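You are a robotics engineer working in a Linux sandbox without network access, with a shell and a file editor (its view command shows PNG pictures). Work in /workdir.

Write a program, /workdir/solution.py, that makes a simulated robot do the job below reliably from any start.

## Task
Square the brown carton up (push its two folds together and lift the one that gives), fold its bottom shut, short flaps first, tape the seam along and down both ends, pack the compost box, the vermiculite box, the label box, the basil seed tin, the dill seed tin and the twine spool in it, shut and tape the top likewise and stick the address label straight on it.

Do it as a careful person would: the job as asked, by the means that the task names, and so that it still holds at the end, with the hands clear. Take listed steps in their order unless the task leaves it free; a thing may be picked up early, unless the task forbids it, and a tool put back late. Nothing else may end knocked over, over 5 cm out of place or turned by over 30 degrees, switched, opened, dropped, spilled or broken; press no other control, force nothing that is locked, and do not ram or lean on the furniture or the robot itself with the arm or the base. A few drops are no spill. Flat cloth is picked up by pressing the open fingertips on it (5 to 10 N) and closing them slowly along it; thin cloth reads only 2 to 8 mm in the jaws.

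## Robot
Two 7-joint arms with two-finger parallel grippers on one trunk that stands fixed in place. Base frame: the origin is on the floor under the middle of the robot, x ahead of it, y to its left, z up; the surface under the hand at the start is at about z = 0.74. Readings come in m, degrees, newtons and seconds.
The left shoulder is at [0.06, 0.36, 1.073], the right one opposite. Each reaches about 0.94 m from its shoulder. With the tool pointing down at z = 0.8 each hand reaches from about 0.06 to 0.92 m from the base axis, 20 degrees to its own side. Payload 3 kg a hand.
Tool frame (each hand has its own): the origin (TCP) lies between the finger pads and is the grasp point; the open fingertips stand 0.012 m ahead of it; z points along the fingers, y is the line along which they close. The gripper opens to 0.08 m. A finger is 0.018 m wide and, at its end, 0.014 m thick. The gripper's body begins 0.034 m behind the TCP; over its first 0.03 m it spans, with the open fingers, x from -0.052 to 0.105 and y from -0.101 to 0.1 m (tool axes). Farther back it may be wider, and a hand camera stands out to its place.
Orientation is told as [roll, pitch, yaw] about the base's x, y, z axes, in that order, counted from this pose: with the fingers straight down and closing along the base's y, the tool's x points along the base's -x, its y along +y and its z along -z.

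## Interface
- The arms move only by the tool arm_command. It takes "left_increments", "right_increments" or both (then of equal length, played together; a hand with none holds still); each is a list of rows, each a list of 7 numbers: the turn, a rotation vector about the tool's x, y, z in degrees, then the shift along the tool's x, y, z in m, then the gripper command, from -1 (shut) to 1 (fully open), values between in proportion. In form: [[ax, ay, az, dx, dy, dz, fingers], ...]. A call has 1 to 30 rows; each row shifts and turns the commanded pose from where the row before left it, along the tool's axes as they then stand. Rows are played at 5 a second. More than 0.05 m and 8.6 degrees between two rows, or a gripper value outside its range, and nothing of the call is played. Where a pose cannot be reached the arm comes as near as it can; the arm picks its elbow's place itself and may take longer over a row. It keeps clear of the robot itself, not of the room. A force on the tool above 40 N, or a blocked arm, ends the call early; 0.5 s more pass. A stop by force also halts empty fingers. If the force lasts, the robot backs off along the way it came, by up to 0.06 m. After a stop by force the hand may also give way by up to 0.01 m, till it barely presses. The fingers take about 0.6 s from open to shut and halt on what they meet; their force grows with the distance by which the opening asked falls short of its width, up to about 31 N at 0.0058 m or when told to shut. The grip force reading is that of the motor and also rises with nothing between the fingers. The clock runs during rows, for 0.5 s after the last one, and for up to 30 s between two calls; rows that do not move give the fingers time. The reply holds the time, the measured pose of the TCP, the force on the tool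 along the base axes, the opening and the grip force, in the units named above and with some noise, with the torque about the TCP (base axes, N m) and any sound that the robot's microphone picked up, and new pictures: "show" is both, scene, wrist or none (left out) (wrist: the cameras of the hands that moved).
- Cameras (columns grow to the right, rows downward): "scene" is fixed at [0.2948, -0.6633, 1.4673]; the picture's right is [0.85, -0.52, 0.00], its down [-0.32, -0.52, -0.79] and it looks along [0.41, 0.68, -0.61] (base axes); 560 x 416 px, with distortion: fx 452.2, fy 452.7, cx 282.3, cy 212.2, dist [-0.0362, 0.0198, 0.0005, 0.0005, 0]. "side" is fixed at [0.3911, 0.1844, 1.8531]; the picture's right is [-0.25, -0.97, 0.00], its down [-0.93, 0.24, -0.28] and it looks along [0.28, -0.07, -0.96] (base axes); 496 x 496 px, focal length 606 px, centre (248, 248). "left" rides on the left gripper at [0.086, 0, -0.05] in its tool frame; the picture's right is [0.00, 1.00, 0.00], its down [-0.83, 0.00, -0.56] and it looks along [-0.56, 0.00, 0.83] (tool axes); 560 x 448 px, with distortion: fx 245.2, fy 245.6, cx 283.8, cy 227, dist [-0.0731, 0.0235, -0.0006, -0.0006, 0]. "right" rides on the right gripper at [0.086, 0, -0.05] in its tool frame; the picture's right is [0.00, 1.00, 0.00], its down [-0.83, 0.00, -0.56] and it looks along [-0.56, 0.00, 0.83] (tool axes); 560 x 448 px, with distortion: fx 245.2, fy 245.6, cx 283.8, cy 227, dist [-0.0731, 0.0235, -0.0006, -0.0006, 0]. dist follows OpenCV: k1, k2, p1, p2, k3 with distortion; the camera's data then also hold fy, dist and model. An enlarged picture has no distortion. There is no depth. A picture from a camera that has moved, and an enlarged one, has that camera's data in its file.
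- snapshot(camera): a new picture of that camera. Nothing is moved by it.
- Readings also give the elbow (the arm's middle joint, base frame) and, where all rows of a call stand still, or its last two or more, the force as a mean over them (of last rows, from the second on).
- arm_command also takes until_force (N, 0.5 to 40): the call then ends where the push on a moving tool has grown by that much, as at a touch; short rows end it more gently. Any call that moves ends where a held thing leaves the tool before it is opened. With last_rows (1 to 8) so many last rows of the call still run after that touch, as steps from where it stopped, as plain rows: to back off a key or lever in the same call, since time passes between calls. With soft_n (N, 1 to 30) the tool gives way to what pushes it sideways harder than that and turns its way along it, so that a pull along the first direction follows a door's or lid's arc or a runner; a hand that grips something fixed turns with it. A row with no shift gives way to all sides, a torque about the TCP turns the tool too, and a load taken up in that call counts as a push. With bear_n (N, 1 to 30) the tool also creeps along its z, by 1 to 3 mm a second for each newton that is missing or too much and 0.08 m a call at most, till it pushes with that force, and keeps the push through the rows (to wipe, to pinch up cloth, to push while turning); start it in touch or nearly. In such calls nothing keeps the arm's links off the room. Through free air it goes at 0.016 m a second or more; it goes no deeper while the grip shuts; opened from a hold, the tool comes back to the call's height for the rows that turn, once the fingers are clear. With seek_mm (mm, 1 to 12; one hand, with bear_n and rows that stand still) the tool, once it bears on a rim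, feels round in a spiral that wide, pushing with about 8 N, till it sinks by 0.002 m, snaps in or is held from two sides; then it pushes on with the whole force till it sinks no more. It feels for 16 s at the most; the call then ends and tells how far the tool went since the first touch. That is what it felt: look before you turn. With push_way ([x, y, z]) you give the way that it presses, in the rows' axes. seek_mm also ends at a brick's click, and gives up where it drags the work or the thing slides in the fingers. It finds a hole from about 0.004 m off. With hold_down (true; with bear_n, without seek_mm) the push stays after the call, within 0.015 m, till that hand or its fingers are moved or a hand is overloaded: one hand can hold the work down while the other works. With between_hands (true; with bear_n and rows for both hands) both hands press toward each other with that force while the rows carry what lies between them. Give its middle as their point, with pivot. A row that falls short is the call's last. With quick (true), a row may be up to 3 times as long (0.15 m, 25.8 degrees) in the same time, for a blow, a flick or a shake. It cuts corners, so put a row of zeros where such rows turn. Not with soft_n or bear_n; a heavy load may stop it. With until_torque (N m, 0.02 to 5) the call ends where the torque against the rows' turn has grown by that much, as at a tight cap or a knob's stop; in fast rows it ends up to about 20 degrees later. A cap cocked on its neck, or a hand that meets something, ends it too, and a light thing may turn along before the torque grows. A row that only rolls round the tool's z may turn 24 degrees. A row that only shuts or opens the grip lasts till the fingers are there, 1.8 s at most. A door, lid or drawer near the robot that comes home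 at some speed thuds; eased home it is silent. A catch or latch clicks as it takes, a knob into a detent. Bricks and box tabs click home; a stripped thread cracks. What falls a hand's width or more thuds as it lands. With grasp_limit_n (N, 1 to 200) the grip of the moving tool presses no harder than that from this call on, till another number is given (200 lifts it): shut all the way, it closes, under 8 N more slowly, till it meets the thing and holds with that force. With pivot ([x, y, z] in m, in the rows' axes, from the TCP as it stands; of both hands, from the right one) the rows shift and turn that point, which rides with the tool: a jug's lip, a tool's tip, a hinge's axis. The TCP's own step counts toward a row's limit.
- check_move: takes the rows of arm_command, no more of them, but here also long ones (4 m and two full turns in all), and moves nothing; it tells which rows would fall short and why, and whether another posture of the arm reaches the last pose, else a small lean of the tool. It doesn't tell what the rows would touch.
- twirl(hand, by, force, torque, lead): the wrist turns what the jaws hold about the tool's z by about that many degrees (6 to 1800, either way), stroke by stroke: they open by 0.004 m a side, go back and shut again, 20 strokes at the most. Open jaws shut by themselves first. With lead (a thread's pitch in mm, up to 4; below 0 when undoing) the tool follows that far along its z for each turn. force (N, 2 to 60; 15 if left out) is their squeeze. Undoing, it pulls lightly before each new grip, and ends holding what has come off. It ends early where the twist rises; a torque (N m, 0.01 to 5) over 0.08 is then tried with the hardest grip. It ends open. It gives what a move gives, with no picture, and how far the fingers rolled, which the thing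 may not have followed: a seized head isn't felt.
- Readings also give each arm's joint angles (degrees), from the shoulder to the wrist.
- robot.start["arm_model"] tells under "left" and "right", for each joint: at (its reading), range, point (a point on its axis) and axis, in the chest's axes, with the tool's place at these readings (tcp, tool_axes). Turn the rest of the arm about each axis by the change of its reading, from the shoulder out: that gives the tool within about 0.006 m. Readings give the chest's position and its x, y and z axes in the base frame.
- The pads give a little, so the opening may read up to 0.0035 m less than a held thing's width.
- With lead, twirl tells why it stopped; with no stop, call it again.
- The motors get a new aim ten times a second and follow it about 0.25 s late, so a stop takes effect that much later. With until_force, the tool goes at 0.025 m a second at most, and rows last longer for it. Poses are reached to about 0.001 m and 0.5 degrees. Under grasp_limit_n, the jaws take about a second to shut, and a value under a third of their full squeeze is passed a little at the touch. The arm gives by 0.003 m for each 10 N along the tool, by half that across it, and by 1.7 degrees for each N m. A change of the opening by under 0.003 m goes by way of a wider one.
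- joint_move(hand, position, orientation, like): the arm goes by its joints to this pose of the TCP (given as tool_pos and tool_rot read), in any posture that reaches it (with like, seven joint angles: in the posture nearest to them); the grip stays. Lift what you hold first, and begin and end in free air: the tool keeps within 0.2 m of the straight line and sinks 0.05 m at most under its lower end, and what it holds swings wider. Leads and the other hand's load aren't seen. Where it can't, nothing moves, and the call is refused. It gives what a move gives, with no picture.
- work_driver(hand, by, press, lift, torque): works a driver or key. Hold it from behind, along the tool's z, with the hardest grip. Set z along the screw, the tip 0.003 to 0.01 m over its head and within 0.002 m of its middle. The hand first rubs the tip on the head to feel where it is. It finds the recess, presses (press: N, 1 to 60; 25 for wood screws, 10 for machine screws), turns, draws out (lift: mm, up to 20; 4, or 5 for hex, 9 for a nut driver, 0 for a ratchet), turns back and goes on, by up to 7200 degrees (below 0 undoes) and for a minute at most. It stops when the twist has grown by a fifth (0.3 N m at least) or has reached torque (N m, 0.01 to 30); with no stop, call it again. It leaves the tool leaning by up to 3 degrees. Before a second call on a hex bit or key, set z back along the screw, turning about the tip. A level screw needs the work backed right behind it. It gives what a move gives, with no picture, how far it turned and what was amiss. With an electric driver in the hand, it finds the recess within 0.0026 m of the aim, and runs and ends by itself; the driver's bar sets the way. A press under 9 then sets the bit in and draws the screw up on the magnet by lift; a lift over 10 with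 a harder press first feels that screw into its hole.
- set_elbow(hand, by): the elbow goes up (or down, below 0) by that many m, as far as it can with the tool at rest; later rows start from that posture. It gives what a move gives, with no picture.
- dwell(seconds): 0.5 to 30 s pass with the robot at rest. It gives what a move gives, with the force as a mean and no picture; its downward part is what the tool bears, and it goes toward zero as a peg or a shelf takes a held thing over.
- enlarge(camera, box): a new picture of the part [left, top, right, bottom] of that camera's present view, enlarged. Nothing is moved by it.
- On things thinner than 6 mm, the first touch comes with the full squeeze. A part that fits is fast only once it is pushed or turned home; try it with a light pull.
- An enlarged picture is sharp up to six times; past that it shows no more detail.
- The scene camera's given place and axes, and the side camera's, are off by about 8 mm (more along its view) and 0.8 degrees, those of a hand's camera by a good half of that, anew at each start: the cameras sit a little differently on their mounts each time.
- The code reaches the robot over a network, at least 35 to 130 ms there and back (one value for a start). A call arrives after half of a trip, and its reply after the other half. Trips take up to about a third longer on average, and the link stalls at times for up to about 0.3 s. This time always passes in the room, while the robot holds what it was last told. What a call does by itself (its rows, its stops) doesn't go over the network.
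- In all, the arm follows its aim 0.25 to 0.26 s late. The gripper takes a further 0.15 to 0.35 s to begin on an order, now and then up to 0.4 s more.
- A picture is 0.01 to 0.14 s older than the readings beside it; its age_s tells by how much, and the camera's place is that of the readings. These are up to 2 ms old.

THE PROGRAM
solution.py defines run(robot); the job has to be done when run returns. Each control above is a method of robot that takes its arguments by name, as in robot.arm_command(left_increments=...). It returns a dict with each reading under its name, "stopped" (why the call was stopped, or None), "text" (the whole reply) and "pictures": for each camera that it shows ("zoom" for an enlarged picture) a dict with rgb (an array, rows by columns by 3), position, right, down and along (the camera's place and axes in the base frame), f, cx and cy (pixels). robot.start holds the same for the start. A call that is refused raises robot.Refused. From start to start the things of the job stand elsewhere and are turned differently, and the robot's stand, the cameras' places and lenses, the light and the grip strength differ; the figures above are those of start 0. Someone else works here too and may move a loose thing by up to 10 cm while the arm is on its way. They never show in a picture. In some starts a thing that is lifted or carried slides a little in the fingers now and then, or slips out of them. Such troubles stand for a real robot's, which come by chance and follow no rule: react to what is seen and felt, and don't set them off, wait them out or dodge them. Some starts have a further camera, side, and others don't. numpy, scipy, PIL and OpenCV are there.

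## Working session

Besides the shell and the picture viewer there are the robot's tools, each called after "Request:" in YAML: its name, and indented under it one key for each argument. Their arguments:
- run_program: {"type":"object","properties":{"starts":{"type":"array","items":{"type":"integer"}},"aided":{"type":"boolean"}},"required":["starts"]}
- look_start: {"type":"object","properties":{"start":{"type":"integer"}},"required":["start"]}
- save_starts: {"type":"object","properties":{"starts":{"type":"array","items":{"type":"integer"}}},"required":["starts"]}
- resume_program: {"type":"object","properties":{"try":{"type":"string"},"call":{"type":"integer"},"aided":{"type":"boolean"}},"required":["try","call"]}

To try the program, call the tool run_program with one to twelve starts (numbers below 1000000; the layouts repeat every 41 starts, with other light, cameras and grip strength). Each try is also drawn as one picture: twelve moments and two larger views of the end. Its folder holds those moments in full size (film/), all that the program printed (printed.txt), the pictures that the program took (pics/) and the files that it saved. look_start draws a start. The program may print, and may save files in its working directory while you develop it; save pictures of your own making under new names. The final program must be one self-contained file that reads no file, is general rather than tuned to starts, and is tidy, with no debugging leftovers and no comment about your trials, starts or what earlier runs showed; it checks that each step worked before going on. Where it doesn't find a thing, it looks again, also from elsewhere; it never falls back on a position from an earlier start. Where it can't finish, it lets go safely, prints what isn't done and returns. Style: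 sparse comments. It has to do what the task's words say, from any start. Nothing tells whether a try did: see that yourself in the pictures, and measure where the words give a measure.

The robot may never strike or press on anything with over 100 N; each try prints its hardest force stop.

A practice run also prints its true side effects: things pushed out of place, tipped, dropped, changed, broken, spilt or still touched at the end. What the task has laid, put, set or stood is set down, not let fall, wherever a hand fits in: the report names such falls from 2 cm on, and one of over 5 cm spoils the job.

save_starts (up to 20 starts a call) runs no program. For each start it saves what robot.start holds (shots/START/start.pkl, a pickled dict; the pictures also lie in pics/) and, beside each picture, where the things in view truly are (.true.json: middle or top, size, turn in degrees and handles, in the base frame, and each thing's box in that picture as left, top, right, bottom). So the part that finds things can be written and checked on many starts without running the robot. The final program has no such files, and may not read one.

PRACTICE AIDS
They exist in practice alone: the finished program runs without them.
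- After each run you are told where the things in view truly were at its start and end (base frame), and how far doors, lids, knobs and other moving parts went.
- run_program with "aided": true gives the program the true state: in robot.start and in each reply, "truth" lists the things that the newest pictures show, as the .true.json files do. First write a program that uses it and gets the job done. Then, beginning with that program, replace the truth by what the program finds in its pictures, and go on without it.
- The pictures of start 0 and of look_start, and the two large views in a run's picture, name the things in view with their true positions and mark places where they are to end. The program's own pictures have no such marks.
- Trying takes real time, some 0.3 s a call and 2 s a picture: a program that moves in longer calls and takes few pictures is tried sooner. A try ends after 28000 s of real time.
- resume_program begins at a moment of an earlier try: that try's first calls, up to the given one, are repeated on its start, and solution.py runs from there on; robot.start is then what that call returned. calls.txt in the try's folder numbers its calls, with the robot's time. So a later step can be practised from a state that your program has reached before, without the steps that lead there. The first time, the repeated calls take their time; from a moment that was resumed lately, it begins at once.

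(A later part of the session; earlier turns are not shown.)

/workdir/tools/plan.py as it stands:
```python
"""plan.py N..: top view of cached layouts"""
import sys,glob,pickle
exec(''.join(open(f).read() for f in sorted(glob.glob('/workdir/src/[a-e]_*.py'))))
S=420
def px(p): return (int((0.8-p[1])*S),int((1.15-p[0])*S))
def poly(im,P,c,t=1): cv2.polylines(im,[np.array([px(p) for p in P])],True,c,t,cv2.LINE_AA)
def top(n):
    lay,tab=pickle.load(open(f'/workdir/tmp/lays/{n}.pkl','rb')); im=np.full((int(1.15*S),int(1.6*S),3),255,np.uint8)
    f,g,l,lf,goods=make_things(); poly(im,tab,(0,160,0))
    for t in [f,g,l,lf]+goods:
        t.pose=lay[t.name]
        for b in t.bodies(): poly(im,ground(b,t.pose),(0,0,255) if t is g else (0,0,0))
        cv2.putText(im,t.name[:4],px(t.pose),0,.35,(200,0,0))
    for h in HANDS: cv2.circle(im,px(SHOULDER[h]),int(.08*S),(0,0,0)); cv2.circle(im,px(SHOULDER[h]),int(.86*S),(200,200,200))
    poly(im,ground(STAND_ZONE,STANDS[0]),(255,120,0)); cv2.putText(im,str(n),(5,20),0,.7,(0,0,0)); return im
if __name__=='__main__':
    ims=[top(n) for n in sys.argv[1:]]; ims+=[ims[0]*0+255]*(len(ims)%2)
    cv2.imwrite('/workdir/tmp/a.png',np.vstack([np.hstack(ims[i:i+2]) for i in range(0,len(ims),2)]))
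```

```bash
cd /workdir; sed -n 421,909p src/f_job.py
```

```text
        return HANDS if u[1] < 0 else HANDS[::-1]

    def feel_folds(self):
        """Sets the fingertips against both folds of the flat carton; returns where the lower one is."""
        arms, c, u = self.arms, self.flat.centre(), self.flat.axis()
        still, mover = self.fold_hands(u)
        push = self.wall_pusher(c + 0.0295 * u + CARD * Z, u)
        stop = inner_tip_at(c - 0.192 * u + CARD * Z, leaning(-u, 8), 0.06)
        beside = shifted(push(2.3), 0.017 * u - 0.0005 * Z)
        arms.travel({still: shifted(stop, 0.03 * Z), mover: shifted(beside, 0.03 * Z)}, TABLE + 0.1,
                    {still: [stop, (stop[0], leaning(-u, 28))], mover: [push(a) for a in steps(3, 133, 10)]})
        arms.go({still: [shifted(stop, 0.008 * Z)], mover: [beside]}, step=0.012)
        for hand, pose, low in ((still, stop, 0.001), (mover, beside, 0.0042)):
            beyond = arms.touch(hand, shifted(pose, -low * Z), -0.005 * Z, 2.5, 0.002)
            if abs(beyond) > 0.005:
                raise Failed('the table was not felt beside the carton')
            arms.mount[hand][8] -= beyond
            arms.resync(hand)
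        arms.go({still: [stop, shifted(stop, 0.01 * u)], mover: [beside]}, step=0.004)
        if abs(arms.touch(mover, shifted(beside, -0.014 * u), -0.012 * u, 4, 0.005)) > 0.012:
            raise Failed('the fold was not felt')
        return arms.place(still) + arms.axes(still) @ vec(-0.009, 0, TIP)

    def raise_wall(self, corner, u, start, end):
        """One hand stops the lower fold; the other pushes the fold that gives and lifts it past upright."""
        arms, (still, mover) = self.arms, self.fold_hands(u)
        push = self.wall_pusher(level(corner + 0.2095 * u, TABLE + CARD), u)

        def stopping(angle):
            lean = np.interp(angle, (30, 60), (8, 28))
            z = 0.018 * sin(lean) + np.interp(angle, (20, 40), (0.001, 0.0035))
            back = np.interp(angle, (0, 30, 60, 75), (0, -0.001, 0.001, -0.001))
            if angle > 70:
                back = min(back, ((z + 0.0644) * cos(angle) - CARD) / sin(angle) - 0.0126)
            return inner_tip_at(level(corner + back * u, TABLE + z), leaning(-u, lean), 0.06)

        angles = [start] + [a for a in (3, 5, 7, 10, 10, 10, *range(13, 65, 3), *range(66, 95, 2)) if a > start]
        ways = {still: [stopping(a) for a in angles], mover: [push(a) for a in angles]}
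        if self.carton.pose is not None:
            clear = {still: shifted(ways[still][0], -0.012 * u + 0.002 * Z), mover: shifted(ways[mover][0], 0.012 * u + 0.003 * Z)}
            arms.travel({h: shifted(pose, 0.06 * Z) for h, pose in clear.items()}, self.height(), ways)
            arms.go({h: [pose] for h, pose in clear.items()}, step=0.015)
        self.carton.expect(corner + 0.1045 * u, bearing(u), HALF_WIDTH)
        arms.go(ways, step=0.012, hold=2)
        arms.shift(still, -0.01 * u + 0.01 * Z, -0.035 * u + 0.12 * Z)
        self.rest(still)
        arms.move(mover, *map(push, steps(96, end, 3)))
        arms.wait(7)
        arms.move(mover, *map(push, steps(end - 3, 90, -3)), hold=2)
        arms.shift(mover, 0.01 * Z + 0.003 * u, step=0.005)
        arms.shift(mover, 0.05 * Z + 0.04 * u)

    def square_up(self):
        if self.carton.pose is None:
            self.bring_flat()
            self.raise_wall(self.feel_folds(), self.flat.axis(), 2.3, 133)
        for extra in range(RETRIES):
            middle, u, _ = self.measure()
            if self.carton.pose[3] < 9:
                self.front = np.cross(Z, u)
                return
            self.raise_wall(middle - 0.1045 * u, u, max(2.3, 90 - self.carton.pose[3]), 135 + 3 * extra)
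        raise Failed('the carton does not stay square')

    # ------------------------------------------------------------ turning the carton

    def tumble(self, angle, ahead, touch, lead=(0.5, 0.6)):
        """Lifts the carton between both hands, turns it about its length and stands it at the work place."""
        arms, carton, lead = self.arms, self.carton, dict(zip(HANDS, lead))
        start, below = carton.centre(carton.middle), carton.middle
        spin = wrap(self.stand[2] - carton.pose[2], 180)
        u = heading(self.stand[2] - spin)
        touch = touch[0] * np.cross(Z, u) + touch[1] * Z

        def pose(hand, t, gap, lift=0.015):
            whole = turn(Z, spin * t) @ turn(u, angle * t)
            out, up, lean = -SIDE[hand] * u, turn(u, -angle * lead[hand]) @ Z, 20 if hand == 'left' else 45
            middle = level(start + (self.stand - start) * t, TABLE + below * cos(angle * t) + ahead * abs(sin(angle * t)) + lift)
            R = whole @ frame(-up * cos(lean) - out * sin(lean), out)
            return inner_tip_at(middle + whole @ (touch + out * (HALF_LENGTH + gap)), R, 0.02)

        times = np.linspace(0, 1, 17)
        arms.fly({h: [pose(h, 0, 0.04, 0.1)] for h in HANDS},
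                 {h: [pose(h, 0, 0.03, 0), *[pose(h, t, 0) for t in times], pose(h, 1, 0.03, 0.12)] for h in HANDS})
        arms.go({h: [pose(h, 0, 0.03, 0.02), pose(h, 0, 0.015, 0)] for h in HANDS})
        gap = -0.002
        for _ in range(4):
            arms.go({h: [pose(h, 0, gap, 0)] for h in HANDS}, step=0.006, hold=2)
            squeeze = (arms.force('right') - arms.force('left')) @ u / 2
            if squeeze > 6.5 or gap < -0.008:
                break
            gap -= min(0.003, (8.5 - squeeze) / 2400)
        if squeeze < 4:
            arms.go({h: [pose(h, 0, 0.03, 0), pose(h, 0, 0.04, 0.12)] for h in HANDS})
            raise Failed('the carton was not between the hands')
        arms.go({h: [pose(h, t, gap) for t in times] for h in HANDS}, step=0.02)
        arms.go({h: [pose(h, 1, gap, 0), pose(h, 1, 0.01, 0)] for h in HANDS}, step=0.004)
        arms.go({h: [pose(h, 1, 0.03, 0), pose(h, 1, 0.03, 0.12)] for h in HANDS})
        carton.expect(self.stand, self.stand[2], ahead, *(() if angle else carton.pose[[4, 6]]))

    def stand_up(self):
        """Stands the open carton on its top flaps."""
        if self.carton.middle == HALF_WIDTH:
            if self.carton.axis()[1] < 0:
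                self.tumble(-90, ON_FLAPS, (-0.015, 0.053), (0.3, 0.3))
            else:
                self.tumble(90, ON_FLAPS, (0.015, 0.053))
            self.measure()

    def turn_over(self):
        self.carton.bottom = HALF_HEIGHT
        for below, ahead, touch in ((ON_FLAPS, HALF_WIDTH, (0.053, 0.025)), (HALF_WIDTH, HALF_HEIGHT, (0.015, 0.053))):
            if self.carton.middle == below:
                self.tumble(90, ahead, touch)
                self.measure()

    # ------------------------------------------------------------ flaps

    def frame(self):
        return self.carton.centre(self.carton.middle), self.carton.axis(), np.cross(Z, self.carton.axis())

    def splay(self, angle):
        """Bends both long flaps outward, out of the hands' way."""
        arms, (middle, u, w) = self.arms, self.frame()
        out, start = facing(w), max(0, *self.carton.pose[6:]) + 10

        def pose(h, a):
            hinge = middle + LONG_HINGE * Z + 0.075 * out[h] + 0.04 * np.cross(Z, out[h]) * (start > 20)
            return on_flap(hinge, out[h], a, 0.055, 22, inside=True)

        arms.travel({h: shifted(pose(h, start), 0.07 * Z + 0.05 * out[h]) for h in HANDS}, self.height(),
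                    {h: [pose(h, a) for a in steps(start, angle, -20)] for h in HANDS})
        arms.go({h: [shifted(pose(h, start), 0.04 * Z), pose(h, start)] for h in HANDS}, step=0.025)
        arms.go({h: [pose(h, a) for a in steps(start - 10, angle, -5)] for h in HANDS}, hold=4)
        arms.go({h: [pose(h, a) for a in range(angle, -20, 10)] + [shifted(pose(h, -25), 0.05 * Z)] for h in HANDS})
        self.carton.pose[6:] = sprung = 0.6 * angle + 8
        self.measure()
        if max(self.carton.pose[6:]) > sprung + 15:
            raise Failed('the long flaps do not stay out of the way')

    def fold_pair(self, long, start, end, leans, radius, stay=1):
        arms, (middle, u, w) = self.arms, self.frame()
        out = facing(w if long else u)
        hinge = {h: middle + (LONG_HINGE * Z + 0.075 * out[h] if long else SHORT_HINGE * Z + 0.105 * out[h]) for h in HANDS}

        def pose(h, a):
            return folding(hinge[h], out[h], a, radius, leans[HANDS.index(h)], 8 * long)

        def above(h, a, off):
            return (level(pose(h, a)[0] + off * out[h], hinge[h][2] + 0.13), *pose(h, a)[1:])

        arms.travel({h: above(h, start, 0.01) for h in HANDS}, self.height(),
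                    {h: [pose(h, a) for a in steps(start, end, 20)] for h in HANDS})
        arms.go({h: [shifted(pose(h, start), 0.01 * out[h])] for h in HANDS}, step=0.025)
        arms.go({h: [pose(h, a) for a in steps(start, end, 6)] for h in HANDS})
        arms.wait(stay)
        arms.go({h: [pose(h, a) for a in np.arange(end, 59, -8)] + [above(h, 60, 0.06)] for h in HANDS})

    def shut_bottom(self):
        if min(self.carton.pose[6:]) < 30:
            self.splay(-70)
            self.fold_pair(False, -10, 157, (6, 20), 0.034, 12)
            self.carton.pose[4:6] = 87
            self.measure()
            self.fold_pair(True, -60, 98, (38, 25), 0.04)
            self.carton.pose[6:] = 48
            self.measure()
        if min(self.carton.pose[6:]) < 30:
            raise Failed('the long flaps did not fold')
        self.press_shut()

    def press_shut(self):
        middle, u, _ = self.frame()
        R, spot = leaning(-u, 21), middle + HALF_HEIGHT * Z - 0.088 * u
        self.arms.travel({'left': outer_tip_at(spot + 0.09 * Z, R, OPEN)}, self.height(), {'left': [outer_tip_at(spot, R)]})
        self.arms.move('left', outer_tip_at(spot + 0.05 * Z, R), outer_tip_at(spot + 0.005 * Z, R), step=0.008)
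        self.hold_flaps(spot, R, 14, 'seam')

    def hold_flaps(self, spot, R, force, where):
        self.arms.move('left', outer_tip_at(spot + 0.001 * Z, R), step=0.004)
        self.arms.bear_down('left', force)
        lowest = self.arms.place('left') + self.arms.axes('left') @ vec(0.009, 0, TIP)
        if not -0.012 < lowest[2] - spot[2] < 0.005:
            raise Failed('the flaps do not lie flat')
        self.holding = where
        self.carton.pose[4:] = 90

    def shut_top(self):
        """The short flaps spring back over the goods, so one hand holds while the other folds."""
        arms = self.arms
        if min(self.carton.pose[6:]) > 45:
            self.press_shut()
            return
        fresh = min(self.carton.pose[6:]) < 8
        if fresh:
            self.open_top()
            self.fold_pair(False, -8, 106, (8, 25), 0.045)
            self.carton.pose[4:6] = 53
            self.measure()
        middle, u, w = self.frame()
        out, rim, top = facing(w), middle + LONG_HINGE * Z, middle + HALF_HEIGHT * Z

        def pose(h, a):
            along, lean = (0.082, 22) if h == 'right' else (-0.035, 35)
            return *folding(rim + 0.075 * out[h] + along * u, out[h], a, 0.04, lean)[:2], 0.01

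        def fold(h, start):
            p, R, gap = pose(h, start)
            way = [(p + 0.015 * out[h], R), *[pose(h, a) for a in steps(start, 97, 6)]]
            arms.fly({h: [(level(p + 0.02 * out[h], rim[2] + 0.13), R, gap)]}, {h: way})
            arms.move(h, *way, hold=2)

        if fresh:
            holding = inner_tip_at(rim + 0.045 * w + 0.006 * Z, leaning(w, 25), OPEN)
            arms.travel({'left': shifted(holding, 0.07 * Z)}, self.height(), {'left': [holding]})
            arms.move('left', holding, step=0.01, hold=1)
            fold('right', -82)
            arms.move('left', shifted(holding, 0.054 * Z + 0.02 * w), shifted(holding, 0.094 * Z + 0.08 * w))
            fold('left', -82)
            arms.move('left', *[pose('left', a) for a in range(90, 10, -8)], shifted(pose('left', 18), 0.06 * Z + 0.03 * w))
        else:
            fold('right', 0)
        R, spot = leaning(-u, 21), top - 0.088 * u
        arms.fly({'left': [outer_tip_at(spot + 0.045 * w + 0.11 * Z, R, OPEN)]}, {'left': [outer_tip_at(spot, R)]})
        arms.move('left', *[outer_tip_at(spot + side * w + up * Z, R) for side, up in
                            ((0.045, 0.048), (-0.005, 0.048), (-0.005, 0.02), (0, 0.005))], step=0.01)
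        self.hold_flaps(spot, R, 14, 'seam')
        arms.shift('right', 0.03 * Z + 0.005 * u, 0.15 * Z + 0.1 * u)

    # ------------------------------------------------------------ tape

    def seal(self, shut):
        if not self.holding:
            shut()
        self.measure()
        for _ in range(RETRIES + 1):
            choice = self.choose(self.gun, least=2)
            if choice and self.take(self.gun, *choice):
                break
        else:
            raise Failed('the tape gun could not be gripped')
        self.tape()
        place = self.gun.pose
        if self.packed:
            self.zones = [ground(PEEL_ZONE, self.label.pose)]
            place = self.place_aside(*self.held, self.homes[self.gun], 0.006)
        self.set_down(place)
        self.rest('right')
        self.measure()
        if min(self.carton.pose[6:]) < 78 or not self.tape_shows():
            raise Failed('the tape does not hold all along')

    def tape(self):
        """Runs the tape up one end, along the seam and down the other end, while the left hand holds the flaps."""
        arms, (middle, u, w) = self.arms, self.frame()
        top = middle + HALF_HEIGHT * Z
        first, last = top + HALF_LENGTH * u, top - HALF_LENGTH * u

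        def at(edge, ahead, up, tilt):
            return self.seated(gun_pose(edge - ahead * u + up * Z, -u, tilt))

        def roll(edge, *points, **options):
            arms.move('right', *[at(edge, *p) for p in points], **options)
            self.check_hold()
            return arms.heard

        def meet(pose, way):
            beyond = arms.touch('right', pose, 0.016 * way, 2, 0.002)
            if abs(beyond) > 0.013:
                raise Failed('the roller did not meet the end of the carton')
            return beyond

        self.rest('right', outward=0)
        arms.move('right', home('right', 0, 0.68))
        self.check_hold()
        high = TABLE + 0.21 - top[2]
        arms.steer('right', [at(first, -0.06, high + 0.03, -15), at(first, -0.04, high, -25)],
                   [at(first, -0.03, -TAIL, -45), at(first, -0.006, -TAIL, -45), at(first, -0.006, 0.012, -45),
                    at(first, 0.005, 0.012, -15), at(first, 0.065, 0.012, -15), at(first, 0.15, 0.012, 14),
                    at(last, 0, 0.012, 40), at(last, 0.022, -0.004, 65), at(last, 0.012, -TAIL, 65), at(last, 0.015, -TAIL, 31)],
                   wrist_over)
        self.check_seat()
        if np.abs(self.slip / (14, 6, 22)).max() > 1:
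            raise Failed('the tape gun has slid in the jaws')
        roll(first, (-0.028, -TAIL, -45), step=0.02, hold=2)
        first = first - u * meet(at(first, -0.012, -TAIL, -45), -u)
        roll(first, (-0.005, -TAIL, -45), step=0.003, hold=3)
        roll(first, (-0.005, -0.004, -45), step=0.005, hold=2)
        roll(first, (-0.008, 0.003, -45), (-0.009, 0.01, -38), (-0.005, 0.016, -26), (0.002, 0.016, -15),
             (0.005, 0.012, -15), step=0.004, sweep=3)
        arms.press('right', arms.aim['right'], 6, 4)
        arms.press('right', shifted(arms.aim['right'], -0.06 * u), 6, 2, step=0.004)
        if 'rip' not in arms.heard or 'snap' in arms.heard:
            raise Failed('the tape did not take on the flaps')
        if self.holding == 'seam':
            self.hold_aside()
        up = arms.place('right')[2] - at(first, 0, 0, -15)[0][2]
        for ahead, tilt in ((-0.127, -8), (-0.097, 2), (-0.067, 14), (-0.037, 26), (-0.007, 38)):
            arms.press('right', at(last, ahead, up, tilt), 6, 3, step=0.006, sweep=2)
            self.check_hold()
            if not arms.arrived('right', at(last, ahead, 0.012, tilt), 0.014):
                raise Failed('the roller did not follow the seam')
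            up = arms.place('right')[2] - at(last, 0, 0, tilt)[0][2]
        last = last + (up - 0.011) * Z
        roll(last, (0.004, 0.01, 44), (0.016, 0.007, 54), (0.023, -0.004, 65), step=0.004, sweep=2.5, hold=1)
        last = last + u * meet(at(last, 0.012, -0.004, 65), u)
        roll(last, (0.007, -0.008, 65), (0.006, -0.014, 65), (0.006, -TAIL, 65), step=0.004, hold=2)
        for ahead, tilt in ((0.011, 50), (0.01, 41), (0.011, 36), (0.012, 31)):
            if 'snap' in roll(last, (ahead, -TAIL, tilt), step=0.006, sweep=2, hold=2):
                break
        roll(last, (0.035, -TAIL, 41), step=0.01)
        self.release_flaps()
        arms.move('right', at(last, 0.035, 0.03, 41), gun_pose(top + 0.07 * Z - 0.03 * w, -u, 10), step=0.03)

    def hold_aside(self):
        """Once the tape holds the flaps, the left hand leaves the seam and steadies the carton from its side."""
        arms, (middle, u, w) = self.arms, self.frame()
        R, spot = leaning(w, 35), middle + HALF_HEIGHT * Z + 0.066 * w
        self.holding = None
        arms.shift('left', 0.02 * Z, step=0.005)
        arms.shift('left', 0.06 * Z - 0.05 * u)
        arms.steer('left', [(outer_tip_at(spot + 0.07 * Z + 0.08 * w - 0.15 * u, R)[0], leaning(unit(w - u), 35)),
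                            outer_tip_at(spot + 0.06 * Z + 0.05 * w, R)], [outer_tip_at(spot, R)], elbow_out)
        arms.move('left', outer_tip_at(spot + 0.006 * Z, R))
        self.hold_flaps(spot, R, 16, 'side')

    def release_flaps(self):
        self.holding = None
        self.arms.shift('left', 0.03 * Z, step=0.01)
        self.arms.shift('left', 0.12 * Z + 0.06 * self.frame()[2])
        self.rest('left')

    def tape_shows(self):
        """Compares the colour on the seam's line with the card's beside it, on top and on both ends."""
        middle, u, w = self.frame()
        top = middle + HALF_HEIGHT * Z
        spots = [(top + a * u, Z) for a in np.linspace(-0.09, 0.09, 7)]
        spots += [(top + k * HALF_LENGTH * u - down * Z, k * u) for k in (1, -1) for down in (0.012, 0.028)]
        shown = []
        for spot, normal in spots:
            found = [view.sample(view.tone[..., 1] - view.tone[..., 0], spot + np.outer((-0.05, -0.007, 0.007, 0.05), w))[0]
                     for view in self.views if unit(view.eye - spot) @ normal > 0.15]
            shown.append(max([abs(v[1:3].mean() - v[::3].mean()) for v in found], default=1))
        self.shown = shown
        return min(shown) > 0.22

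    # ------------------------------------------------------------ packing

    def open_top(self):
        if max(self.carton.pose[6:]) > -58:
            self.splay(-135)

    def pack(self):
        self.open_top()
        for good in self.goods:
            for _ in range(2 * RETRIES):
                if good not in self.packed:
                    self.pack_one(good)
            if good not in self.packed:
                raise Failed(f'the {good.name} could not be packed')
        self.measure()

    def pack_one(self, good):
        arms = self.arms
        choice = self.choose(good, packing=True)
        if choice is None:
            self.put_aside(good)
            return
        hand, grasp = choice
        if not self.take(good, hand, grasp):
            return
        middle, u, w = self.frame()
        spot, R = middle + good.slot[0] * u + good.slot[1] * w, leaning(-np.sign(good.slot[0]) * u, 0)
        rim = middle[2] + LONG_HINGE
        arms.travel({hand: (level(spot, self.height()), R)}, self.height(), {hand: [(level(spot, rim - 0.04), R)]})
        arms.move(hand, (level(spot, rim), R), step=0.03)
        arms.touch(hand, (level(spot, rim - 0.037), R), -0.008 * Z, 5)
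        self.check_hold()
        arms.grip(hand, grasp.width + 0.006)
        self.packed.append(good)
        self.held = None
        arms.move(hand, (level(spot, self.height()), R))

    # ------------------------------------------------------------ label

    def peel_label(self):
        """Pinches the label's overhanging end and draws it off its liner."""
        arms, label = self.arms, self.label

        def end(ahead, up):
            return pinching(label.centre(0.08 + up) + (ahead - 0.043) * label.axis(), label.axis(), 45)

        self.rest('left')
        views = self.look({'right': (*end(-0.05, 0.06), 0.03)}, {'right': [end(0, 0), end(0, 0.145)]})
        self.locate(label, 'right', views)
        arms.travel({'right': (*end(-0.04, 0.002), 0.03)}, arms.place('right')[2] - 0.01)
        arms.move('right', end(0, 0.002), step=0.01, hold=1)
        arms.move('right', (*end(0, -0.003), SHUT), hold=5)
        self.peeled = True
        arms.move('right', end(0, 0.01), end(0.005, 0.035), end(0.01, 0.065), end(0, 0.105), end(-0.04, 0.145), step=0.01)

    def stick_label(self):
        """Lowers the hanging label onto the front flap, far end first, and presses it down."""
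        arms = self.arms
        if not self.peeled:
            self.peel_label()
        middle, u, w = self.measure()
        spot, R = middle + (HALF_HEIGHT - 0.0005) * Z + 0.036 * np.sign(self.front @ w) * w, leaning(-u, 22)

        def lowering(angle):
            dip = max(angle, 45)
            free = 0.105 * (1 - math.radians(dip - angle) ** 2 / 10)
            return pinching(spot - 0.057 * u + free * (cos(angle) * u + sin(angle) * Z), -u, dip)

        def dab(ahead, up):
            return outer_tip_at(spot - ahead * u + up * Z, R, 0.03)

        arms.travel({'left': shifted(dab(0.2, 0.06), 0.16 * w)}, self.height(), {'left': [dab(0.047, 0), dab(-0.05, 0)]})
        arms.travel({'right': pinching(spot - 0.057 * u + 0.14 * Z, -u, 90)}, TABLE + 0.24,
                    {'right': [lowering(75), lowering(45), lowering(14)]}, hold=4)
        arms.move('right', shifted(lowering(75), 0.02 * Z), step=0.01, hold=2)
        arms.move('right', lowering(75), step=0.004, hold=2)
        arms.move('right', *map(lowering, steps(70, 14, -5)), hold=2)
        arms.move('left', dab(0.08, 0.03), dab(0.045, 0.008), step=0.02)
        arms.move('left', dab(0.045, -0.003), step=0.004, hold=2)
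        arms.grip('right', 0.012, 5)
        self.peeled = False
        arms.shift('right', 0.04 * u, step=0.004)
        arms.shift('right', 0.1 * Z + 0.14 * u)
        for ahead in (0.025, 0.005, -0.015, -0.035, -0.05):
            arms.move('left', *arms.by('left', 0.015 * Z), dab(ahead, 0.01))
            arms.move('left', dab(ahead, -0.003), step=0.005, hold=2)
        arms.shift('left', 0.03 * Z)
        self.measure()

    # ------------------------------------------------------------ the whole

    def steps(self):
        return [('find the things', self.survey), ('square the carton', self.square_up),
                ('stand it on end', self.stand_up), ('shut and tape its bottom', lambda: self.seal(self.shut_bottom)),
                ('turn it over', self.turn_over), ('pack the goods', self.pack),
                ('shut and tape its top', lambda: self.seal(self.shut_top)), ('stick the label on', self.stick_label),
                ('put things back', self.put_back)]

    def let_go(self):
        """After a mishap: lifts the hands, and sets down or looks for what was held."""
        arms = self.arms
        for hand in self.free_hands():
            arms.resync(hand)
            push = arms.force(hand)
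            arms.shift(hand, 0.008 * unit(push) * (dist(push) > 5) + 0.01 * Z, 0.1 * Z, step=0.02)
        if self.held:
            thing, hand, grasp = self.held
            if self.gripping():
                self.set_down(self.place_aside(thing, hand, grasp, thing.pose, 0))
            else:
                self.held = None
                arms.grip(hand, OPEN, 2)
                if dist(arms.place(hand)[:2], hand_pose(thing.pose, grasp)[0][:2]) > 0.05:
                    thing.pose = vec(*arms.place(hand)[:2], thing.pose[2])
                self.locate(thing, hand)
        self.rest(*self.free_hands())

    def attempt(self, step):
        for tries in range(2 * RETRIES):
            try:
                if tries:
                    self.let_go()
                    if self.carton.pose is not None and not self.holding:
                        self.measure()
                return step()
            except Failed as trouble:
                print(f'Trouble: {trouble}.')
        raise Failed('it did not work out')


def run(robot):
    job = Job(robot)
    steps = job.steps()
    for k, (_, step) in enumerate(steps):
        try:
            job.attempt(step)
        except (Failed, robot.Refused):
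            print('Not done: ' + ', '.join(name for name, _ in steps[k:]) + '.')
            job.holding = None
            with contextlib.suppress(Failed, robot.Refused):
                job.let_go()
            return
    print('The carton is packed, taped and labelled.')
```

```bash
cd /workdir; cat src/z_dev.py; cat tools/build.py; cat tools/mall.sh; python3 tools/plan.py 1 19 31 33
```

```text
# ==== development harness (not part of the final program)
import pickle, traceback, time as _time, os
_log = open('log.txt', 'w')
def log(*a):
    print(*[np.round(x, 4).tolist() if isinstance(x, np.ndarray) else round(float(x), 4) if isinstance(x, float) else x for x in a], file=_log, flush=True)
class Spy:
    def __init__(s, r, n): s.r = r; s.n = n; s.start = r.start; s.Refused = r.Refused; s.T = {}; s.note(r.start); s.pics = []; s.last = r.start
    def note(s, out):
        for x in out.get('truth') or []: s.T[x['name']] = dict(x, n=s.n)
    def __getattr__(s, k):
        def call(**kw):
            fr = [f for f in traceback.extract_stack()[:-1] if f.filename == __file__ or f.filename.endswith('solution.py')]
            where = '>'.join(f'{f.name}:{f.lineno}' for f in fr if f.name not in ('run', 'call', 'go', 'move', 'shift', 'fly', 'view', 'look', '<listcomp>', 'wrapped'))[-70:]
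            try: out = getattr(s.r, k)(**kw)
            except s.r.Refused as e:
                log('   REFUSED', where, k, str(e)[:160]); raise
            s.n += 1; s.note(out)
            extra = [x for x in out['text'].split('\n') if not any(x.startswith(p) for p in ('t:', 'left_', 'right_', 'stops so far', 'chest', 'right joints', 'left joints'))]
            if k == 'snapshot':
                s.pics.append((s.n, kw['camera'], out['pictures'][kw['camera']], out.get('truth'), s.last.get(kw['camera'] + '_finger_gap')))
                log(s.n, where, 'PIC', kw['camera']); return out
            s.last = out
            hs = [h for h in HANDS if h + '_increments' in kw or kw.get('hand') == h] or HANDS
            log(s.n, out['t'], where, *[f"|{h[0]} {np.round(out[h + '_tool_pos'], 3).tolist()} F{out[h + '_contact_force']} g{out[h + '_finger_gap']:.3f} q{np.round(out[h + '_joint angles']).astype(int).tolist()}".replace(', ', ',') for h in hs], *(['\n      !', str(extra)[:260]] if extra else []))
            return out
        return call
def true_pose(th, T):
    n = {'flat carton': 'brown carton', 'tape gun': 'red tape gun', 'carton': 'brown carton'}.get(th.name, th.name)
    if n not in T or th.pose is None: return ''
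    x = T[n]; c = np.array(x['centre'][:2]); y = x['yaw']
    if th.name == 'flat carton': c = c + .075 * heading(y)[:2]
    if th.name == 'carton' and th.middle != HALF_WIDTH:
        w = heading(y + 90)[:2]; c = c + .07675 * w * np.sign((th.pose[:2] - c) @ w)
    if n == 'red tape gun': y += 180
    if n == 'address label': y += 90
    fl = ' '.join(sorted(''.join(w[0] for w in k.split()[2:]) + f"={v['now']:.0f}" for k, v in T.items() if 'now' in v and th.name == 'carton' and v['n'] >= x['n'] - 1))
    return f"err(mm,deg) {np.round((th.pose[:2] - c) * 1e3, 1).tolist()} {wrap(th.pose[2] - y, 180):.1f} tilt {x.get('tilt')} age {SPY.n - x['n']} {fl}"
def _wrap(fn):
    def wrapped(thing, views, *a, **k):
        ok = fn(thing, views, *a, **k)
        log('   ', fn.__name__, thing.name, ok, thing.pose if thing.pose is not None else None, np.array(agreement(thing, views)).round(2) if thing.pose is not None else '', true_pose(thing, SPY.T))
        SPY.fits.append((SPY.n, len(views), thing.name, ok, thing.pose, getattr(thing, 'middle', None)))
        return ok
    return wrapped
follow, find = _wrap(follow), _wrap(find)
_hub = hub_slip
def hub_slip(view):
    out = _hub(view); log('    hub', out.round(1), {k: v for k, v in SPY.T.get('red tape gun', {}).items() if k in ('tilt', 'yaw')}); return out
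_shows = Job.tape_shows
def _ts(job):
    ok = _shows(job); log('    tape shows', ok, np.round(job.shown, 2)); return ok
Job.tape_shows = _ts
_print = print
def print(*a, **k):
    if 'file' not in k: log('  >>>', *a)
    _print(*a, **k)
    if 'file' not in k and str(a[0]).startswith('Trouble'):
        TROUBLES.append(1)
        if len(TROUBLES) > 4: raise RuntimeError('too many troubles')
TROUBLES = []
def run(robot):
    global SPY
    k0, state = 0, None
    if RESUME:
        n0, k0, state = pickle.load(open(RESUME, 'rb'))
    SPY = Spy(robot, n0 if RESUME else 0); SPY.__dict__['fits'] = []
    SPY.start.setdefault('arm_model', None)
    job = Job(SPY)
    if state:
        arms = state.pop('arms'); job.arms.__dict__.update(arms)
        for t in [job.flat, job.gun, job.label, job.leaflet, job.carton] + job.goods: t.__dict__.update(state['things'][t.name])
        job.__dict__.update(state['job']); job.packed = [g for g in job.goods if g.name in state['packed']]
        job.homes = {t: state['homes'][t.name] for t in [job.gun, job.label, job.leaflet] + job.goods if t.name in state['homes']}
    try:
        for k, (name, step) in enumerate(job.steps()):
            if k < k0: continue
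            things = [job.flat, job.gun, job.label, job.leaflet, job.carton] + job.goods
            pickle.dump((SPY.n, k, dict(arms={a: v for a, v in job.arms.__dict__.items() if a not in ('robot', 'last')},
                things={t.name: {a: v for a, v in t.__dict__.items() if a in ('pose', 'middle', 'bottom', 'face', 'size', 'parts', 'hold')} for t in things}, packed=[g.name for g in job.packed], homes={t.name: p for t, p in job.homes.items()},
                job={a: v for a, v in job.__dict__.items() if a not in ('arms', 'flat', 'gun', 'label', 'leaflet', 'carton', 'goods', 'packed', 'homes', 'views')})), open(f'state{k}.pkl', 'wb'))
            if k > LAST: break
            log('=====', k, name, 'call', SPY.n); t0 = _time.process_time()
            job.attempt(step) if hasattr(job, 'attempt') else step()
            log('      cpu', round(_time.process_time() - t0, 1))
            if k == 0: pickle.dump(({t.name: t.pose for t in job.others()}, job.table), open('layout.pkl', 'wb'))
            if k == 0: log('   mounts', *[m * 1e3 for m in job.arms.mount.values()], *[f'\n      {t.name} {np.round(t.pose, 3).tolist()} {true_pose(t, SPY.T)}' for t in job.others()])
    except Exception as e:
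        log('FAILED', traceback.format_exc()[-700:]); print('FAILED', name, repr(e))
        try:
            for h in HANDS: SPY.snapshot(camera=h)
        except Exception: pass
    pickle.dump((SPY.pics, SPY.fits, job.arms.mount), open('pics.pkl', 'wb'))
import sys,glob,pickle
# build.py final | build.py LAST [RUN STEP]
src=''.join(open(f).read() for f in sorted(glob.glob('/workdir/src/[a-y]_*.py')))
if sys.argv[1]!='final':
    res=None
    if len(sys.argv)>2:
        res=glob.glob(f'/workdir/runs/{sys.argv[2]}')[0]+f'/state{sys.argv[3]}.pkl'; print('resume at call',pickle.load(open(res,'rb'))[0])
    src+=open('/workdir/src/z_dev.py').read()+f'LAST={sys.argv[1]}\nRESUME={res!r}\n'
compile(src,'solution.py','exec'); open('/workdir/solution.py','w').write(src); print(src.count('\n'),'lines')
#!/bin/bash
# mall.sh N..: mock on two cores, aggregated notes
cd /workdir; export OMP_NUM_THREADS=1 OPENBLAS_NUM_THREADS=1
L="$@"; [ -z "$L" ] && L=$(seq 0 40 | grep -vxE '1|19|31|33')
echo $L | tr ' ' '\n' | xargs -P2 -I{} sh -c 'python3 tools/mock.py -v {} > tmp/mock_{}.txt 2>&1'
python3 - $L <<'P'
import sys,re,collections
A=collections.defaultdict(list); done=[]
for n in sys.argv[1:]:
    t=open(f'/workdir/tmp/mock_{n}.txt').read()
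    if ' done ' in t: done.append(re.search(r'calls (\d+) s',t)[1])
    else: print([l[:260] for l in t.split('\n') if 'FAILED' in l or 'CRASH' in l or 'Error' in l])
    for m in re.finditer(r'^     \d+ (\S*) (.*?) (-?[\d.]+) ',t,re.M):
        A[('>'.join(m[1].split('>')[-2:]),m[2])].append((float(m[3]),n))
print(len(done),'done; times',min(done,key=int,default=0),max(done,key=int,default=0))
for k,v in sorted(A.items(),key=lambda kv:kv[0][::-1]): print(*k,len({n for _,n in v}),min(v),','.join(sorted({n for _,n in v},key=int)[:6]))
P
```

```bash
cd /workdir; cat tools/mock.py
```

```text
"""Offline kinematic mock: python errors, reach, clearances. usage: mock.py [-v] [-fast] N.."""
import sys,glob,pickle,time,traceback,os
import numpy as np
sys.path.insert(0,'/workdir/tools'); import fol,arm2
src=''.join(open(f).read() for f in sorted(glob.glob('/workdir/src/[a-y]_*.py')))
open(f'/tmp/sol{os.getpid()}.py','w').write(src); os.replace(f'/tmp/sol{os.getpid()}.py','/tmp/sol.py'); exec(compile(src,'/tmp/sol.py','exec'))
np.set_printoptions(precision=3,suppress=True,linewidth=170)
ST=pickle.load(open('/workdir/shots/0/start.pkl','rb')); AM=ST['arm_model']
def fkp(h,q):
    m=AM[h]; R=np.eye(3); t=vec(0,0,1.073); P=[]
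    for i in range(7):
        a=unit(m['axis'][i]); p=np.array(m['point'][i]); P.append(R@p+t)
        Q=turn(a,q[i]-m['at'][i]); t=t+R@(p-Q@p); R=R@Q
    return np.array(P)
COL={'flat carton':(150,110,70),'carton':(150,110,70),'tape gun':(170,40,35),'address label':(235,235,235),'leaflet':(205,200,180),'compost box':(150,110,70),'vermiculite box':(210,180,50),'label box':(225,225,225),'basil seed tin':(50,130,60),'dill seed tin':(50,90,170),'twine spool':(160,120,75)}
TRACE=os.environ.get('TRACE')
class Mock:
    class Refused(Exception): pass
    def __init__(s,lay,verbose):
        s.lay,s.tab=lay; s.v=verbose; s.n=0; s.t=0; s.job=None; s.notes={}; s.held={}
        s.p={h:vec(*ST[h+'_tool_pos']) for h in HANDS}; s.R={h:DOWN.copy() for h in HANDS}; s.q={h:vec(*ST[h+'_joint angles']) for h in HANDS}
        s.g={h:.08 for h in HANDS}; s.F={h:np.zeros(3) for h in HANDS}; s.start=dict(s.reply(),arm_model=AM); s.ob={}
    def reply(s,stopped=None,text=''):
        s.n+=1; o=dict(t=s.t,stopped=stopped,text=text,pictures={})
        for h in HANDS:
            o.update({h+'_tool_pos':s.p[h].tolist(),h+'_tool_rot':Rotation.from_matrix(s.R[h]@DOWN.T).as_euler('xyz',degrees=True).tolist(),h+'_contact_force':s.F[h].tolist(),h+'_ft_torque':[0,0,0],h+'_finger_gap':s.g[h],h+'_joint angles':s.q[h].tolist(),h+'_gripper_force':0})
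        return o
    def site(s):
        f=sys._getframe(); out=[]
        while f:
            if f.f_code.co_filename=='/tmp/sol.py' and isinstance(f.f_locals.get('self'),Job): out.append(f)
            f=f.f_back
        return out
    def note(s,kind,val,extra=''):
        k=('>'.join(f'{f.f_code.co_name}:{f.f_lineno}' for f in s.site()[::-1] if f.f_code.co_name not in('look','attempt'))[-60:],kind)
        if k not in s.notes or val<s.notes[k][0]: s.notes[k]=(val,extra,s.n)
    def check(s,h):
        j=s.job; p,R=s.p[h],s.R[h]; names=[f.f_code.co_name for f in s.site()]
        pts=hand_points(s.g[h]); pts=p+pts[pts[:,2]>-.2]@R.T; P=fkp(h,s.q[h])
        arm=np.vstack([np.linspace(P[3],P[5],8),np.linspace(P[5],p-.16*R[:,2],4)])
        for t in s.world():
            if t.name in s.held.values() : continue
            key=(t.name,tuple(t.pose),getattr(t,'middle',0))
            if key not in s.ob: s.ob[key]=[ConvexHull(placed(b+(np.arange(len(b))%2)[:,None]*vec(0,0,1e-4),t.pose)).equations for b in t.bodies()]
            d=min((pts@E[:,:3].T+E[:,3]).max(1).min() for E in s.ob[key]); a=min((arm@E[:,:3].T+E[:,3]).max(1).min() for E in s.ob[key])-.055
            box=t.name in('carton','flat carton'); transit=any(n in('look','rest') for n in names) or sys._getframe(3).f_code.co_name in('fly','steer') or sys._getframe(2).f_code.co_name=='steer'
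            mine=any(f.f_locals.get('thing') is t for f in s.site()) or t.name=='address label' and 'stick_label' in names and h=='right'
            if (d<.003 and not (box and not transit) and not (mine and not transit)) : s.note(f'{h} hand near {t.name}',d)
            if a<(-.01 if box else .01): s.note(f'{h} ARM near {t.name}',a)
        if h in s.held and s.held[h]=='tape gun':
            G=np.vstack(j.gun.bodies()); hp,hR,_=hand_pose(vec(0,0,0),GUN_GRASP); G=(placed(G,vec(0,0,0))-hp)@hR@R.T+p
            for t in s.world():
                if t is j.gun or t.name=='carton' and sys._getframe(2).f_code.co_name!='steer' and sys._getframe(3).f_code.co_name!='fly': continue
                d=min((G@E[:,:3].T+E[:,3]).max(1).min() for E in s.ob[(t.name,tuple(t.pose),getattr(t,'middle',0))])
                if d<.002: s.note(f'GUN near {t.name}',d)
        o=OTHER[h]; Po=fkp(o,s.q[o]); oa=np.vstack([np.linspace(Po[3],Po[5],8),np.linspace(Po[5],s.p[o]-.07*s.R[o][:,2],5)])
        d=arm2.gap(s.q['left'],s.q['right'],s.g['left'],s.g['right'])
        if d[0]<.05: s.note('arms close '+d[1]+'/'+d[2],d[0])
        if s.held.get(h)=='tape gun':
            d=np.linalg.norm(np.vstack([G,pts])[:,None]-oa,axis=-1).min()-.06
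            if d<.015: s.note('gun/hand near other arm',d)
        if pts[:,2].min()<TABLE-.006: s.note(f'{h} under table',pts[:,2].min()-TABLE)
    def track(s,h,p,R,like=None):
        if like is not None:
            q,m=postures(h,p,R)
            if not len(q): raise s.Refused('no')
            i=np.argmin(((q-like)**2).sum(1)); q1,ok=fol.follow(h,q[i],*s.off(h,p,R))
            P=np.array([fol.fk(h,s.q[h]+(q1-s.q[h])*t)[0] for t in np.linspace(0,1,9)]); dev=np.linalg.norm(P-np.linspace(P[0],P[-1],9),axis=1).max()
            if dev>.2 or P[:,2].min()<min(P[0,2],P[-1,2])-.05: s.note(f'{h} REFUSED',-dev); raise s.Refused('no way')
            if dev>.1: s.note(f'{h} jm swing',-dev)
            q0=s.q[h]
            for t in (.25,.5,.75) if dev>.02 else ():
                s.q[h]=q0+(q1-q0)*t; s.p[h],s.R[h]=fol.fk(h,s.q[h])[:2]; s.check(h)
        else: q1,ok=fol.follow(h,s.q[h],*s.off(h,p,R))
        m=np.minimum(q1-JOINT_MIN,JOINT_MAX-q1); m[[0,2]]+=10*(abs(q1[1])<25)
        if not ok: s.note(f'{h} SHORT',-1,(p,q1.round())); return False
        if m.min()<3 or q1[3]>169: s.note(f'{h} margin j{m.argmin()+1}',m.min(),(p,q1.round()))
        if abs(q1[4])>100 and s.held.get(h)!='tape gun' and abs(q1[5])<25: s.note(f'{h} wrist spin',-abs(q1[4]),q1.round())
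        s.q[h]=q1; s.p[h]=p; s.R[h]=R; return True
    def off(s,h,p,R): return p,R
    def arm_command(s,**kw):
        rows={h:kw[h+'_increments'] for h in HANDS if h+'_increments' in kw}; n={len(r) for r in rows.values()}
        assert len(n)==1 and 1<=min(n)<=30,n
        import json; json.dumps(kw)
        fr=s.site(); name=fr[0].f_code.co_name; stop=None; text=''
        for h,rs in rows.items():
            for r in rs:
                assert len(r)==7 and dist(r[:3])<=8.6 and dist(r[3:6])<=.05 and -1<=r[6]<=1,r
        for i in range(min(n)):
            for h,rs in rows.items():
                r=rs[i]; g=(r[6]+1)*.04
                if g<.001 and name=='take': s.held[h]=fr[0].f_locals['thing'].name; s.w=fr[0].f_locals['grasp'].width-.001
                if g>.001: s.held.pop(h,None)
                s.g[h]=s.w if h in s.held else g
                if dist(r[:6])>0:
                    if not s.track(h,s.p[h]+s.R[h]@r[3:6],s.R[h]@Rotation.from_rotvec(r[:3],degrees=True).as_matrix()): return s.reply()
                    s.check(h)
            s.t+=.2 if 'until_force' not in kw else max(.2,dist(r[3:6])/.025)
        s.t+=.7
        if TRACE and TRACE in [f.f_code.co_name for f in fr]: print('      ',s.n,fr[0].f_code.co_name,fr[0].f_lineno,*[f'{h[0]} {s.p[h]} {s.q[h].round().astype(int).tolist()}' for h in rows])
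        if 'until_force' in kw and name!='take':
            f=sys._getframe(); back=0
            while f and f.f_code.co_name!='touch': f=f.f_back
            if f: back=dist(f.f_locals['way'])
            s.p[h]=s.p[h]-back*unit(s.R[h]@r[3:6]); stop='changed by as much as was asked'
        for h in HANDS: s.F[h]=np.zeros(3)
        if name=='tumble' and 'u' in fr[0].f_locals and 'gap' in fr[0].f_locals and 'squeeze' not in fr[0].f_locals: u=fr[0].f_locals['u']; s.F={'right':7*u,'left':-7*u}
        if name=='tumble' and 'squeeze' in fr[0].f_locals and min(n)>12: s.job.carton.pose=vec(5,5,*s.job.carton.pose[2:])
        return s.reply(stop,'heard: rip' if name in('tape','roll') else '')
    def joint_move(s,hand,position,orientation,like):
        s.nj=getattr(s,'nj',0)+1
        R=Rotation.from_euler('xyz',orientation,degrees=True).as_matrix()@DOWN
        s.track(hand,vec(*position),R,vec(*like)); s.check(hand); s.t+=2.5
        if TRACE and TRACE in [f.f_code.co_name for f in s.site()]: print('       jm',hand[0],s.p[hand],s.q[hand].round())
        return s.reply()
    def set_elbow(s,hand,by):
        s.ne=getattr(s,'ne',0)+1
        s.q[hand]=fol.elbow_up(hand,s.q[hand]); s.t+=2; return s.reply()
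    def dwell(s,seconds): s.t+=seconds; return s.reply()
    def world(s):
        j=s.job; out=[]
        for t in [j.flat if j.carton.pose is None else j.carton,j.gun,j.label,j.leaflet]+[g for g in j.goods if g not in j.packed]:
            if t.pose is None:
                import copy; t=copy.copy(t); t.pose=s.lay[t.name]
            out.append(t)
        return out
    def snapshot(s,camera):
        h=camera; A=(s.R[h]@CAMERA_AXES).T
        pic=dict(position=s.p[h]+s.R[h]@CAMERA,right=A[0],down=A[1],along=A[2],f=245.2,fy=245.6,cx=283.8,cy=227,dist=[-0.0731,0.0235,-0.0006,-0.0006,0],rgb=np.full((448,560,3),(120,150,125),np.uint8))
        if not FAST:
            v=View(pic,np.zeros(9),.08,None); im=pic['rgb']
            for t in sorted(s.world(),key=lambda t:-dist(t.centre(),v.eye)):
                for b in t.shape(t.pose):
                    c=placed(b,t.pose); c=(c[:,None,None]+(c[None,:,None]-c[:,None,None])*vec(0,.25,.5)[:,None]).reshape(-1,3); c=c[v.local(c)[:,2]>.03]
                    if len(c)>3:
                        px=v.pixels(c); cv2.fillConvexPoly(im,(px[hull(px)]*16).astype(np.int32),COL[t.name],cv2.LINE_AA,4)
            s.lastpic=im
        s.n+=1; return dict(pictures={h:pic},text='')
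if __name__=='__main__':
    FAST='-slow' not in sys.argv; V='-v' in sys.argv
    _follow,_find,_fit=follow,find,fit
    for n in [int(a) for a in sys.argv[1:] if a[0]!='-']:
        lay=pickle.load(open(f'/workdir/tmp/lays/{n}.pkl','rb')); m=Mock(lay,V); job=m.job=Job(m); t0=time.time()
        def find(t,*a,**k):
            if t.pose is None: t.pose=lay[0][t.name].copy()
            return True
        def follow(t,views):
            if not FAST and t.name=='carton':
                p=t.pose.copy(); ok=_follow(t,views); print('   follow',ok,t.pose-p,agreement(t,views)); t.pose=p
            return True
        if FAST: agreement=lambda *a:(1,1)
        def fit(*a,**k):
            if not FAST and len(a)==3: _fit(*a)
        hub_slip=lambda v:np.zeros(3)
        Job.tape_shows=lambda j:True
        bare_cells=lambda v:np.c_[lay[1],np.full(len(lay[1]),TABLE)]
        if os.path.exists('/workdir/tools/mockpatch.py'): exec(open('/workdir/tools/mockpatch.py').read())
        try:
            for name,step in job.steps():
                step()
                if V: print('  ',name,m.n,round(m.t))
            if hasattr(job,'finish'): job.finish()
            print(n,'done',m.n,'calls',round(m.t),'s; cpu',round(time.time()-t0),'jm',m.nj,'elbow',getattr(m,'ne',0))
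        except Failed as e: print(n,'FAILED',name,e,[f'{f.name}:{f.lineno}' for f in traceback.extract_tb(e.__traceback__)][1:])
        except Exception: print(n,'CRASH',traceback.format_exc()[-900:])
        for k,v in m.notes.items(): print('    ',v[2],*k,round(v[0],3),v[1] if V else '')
```

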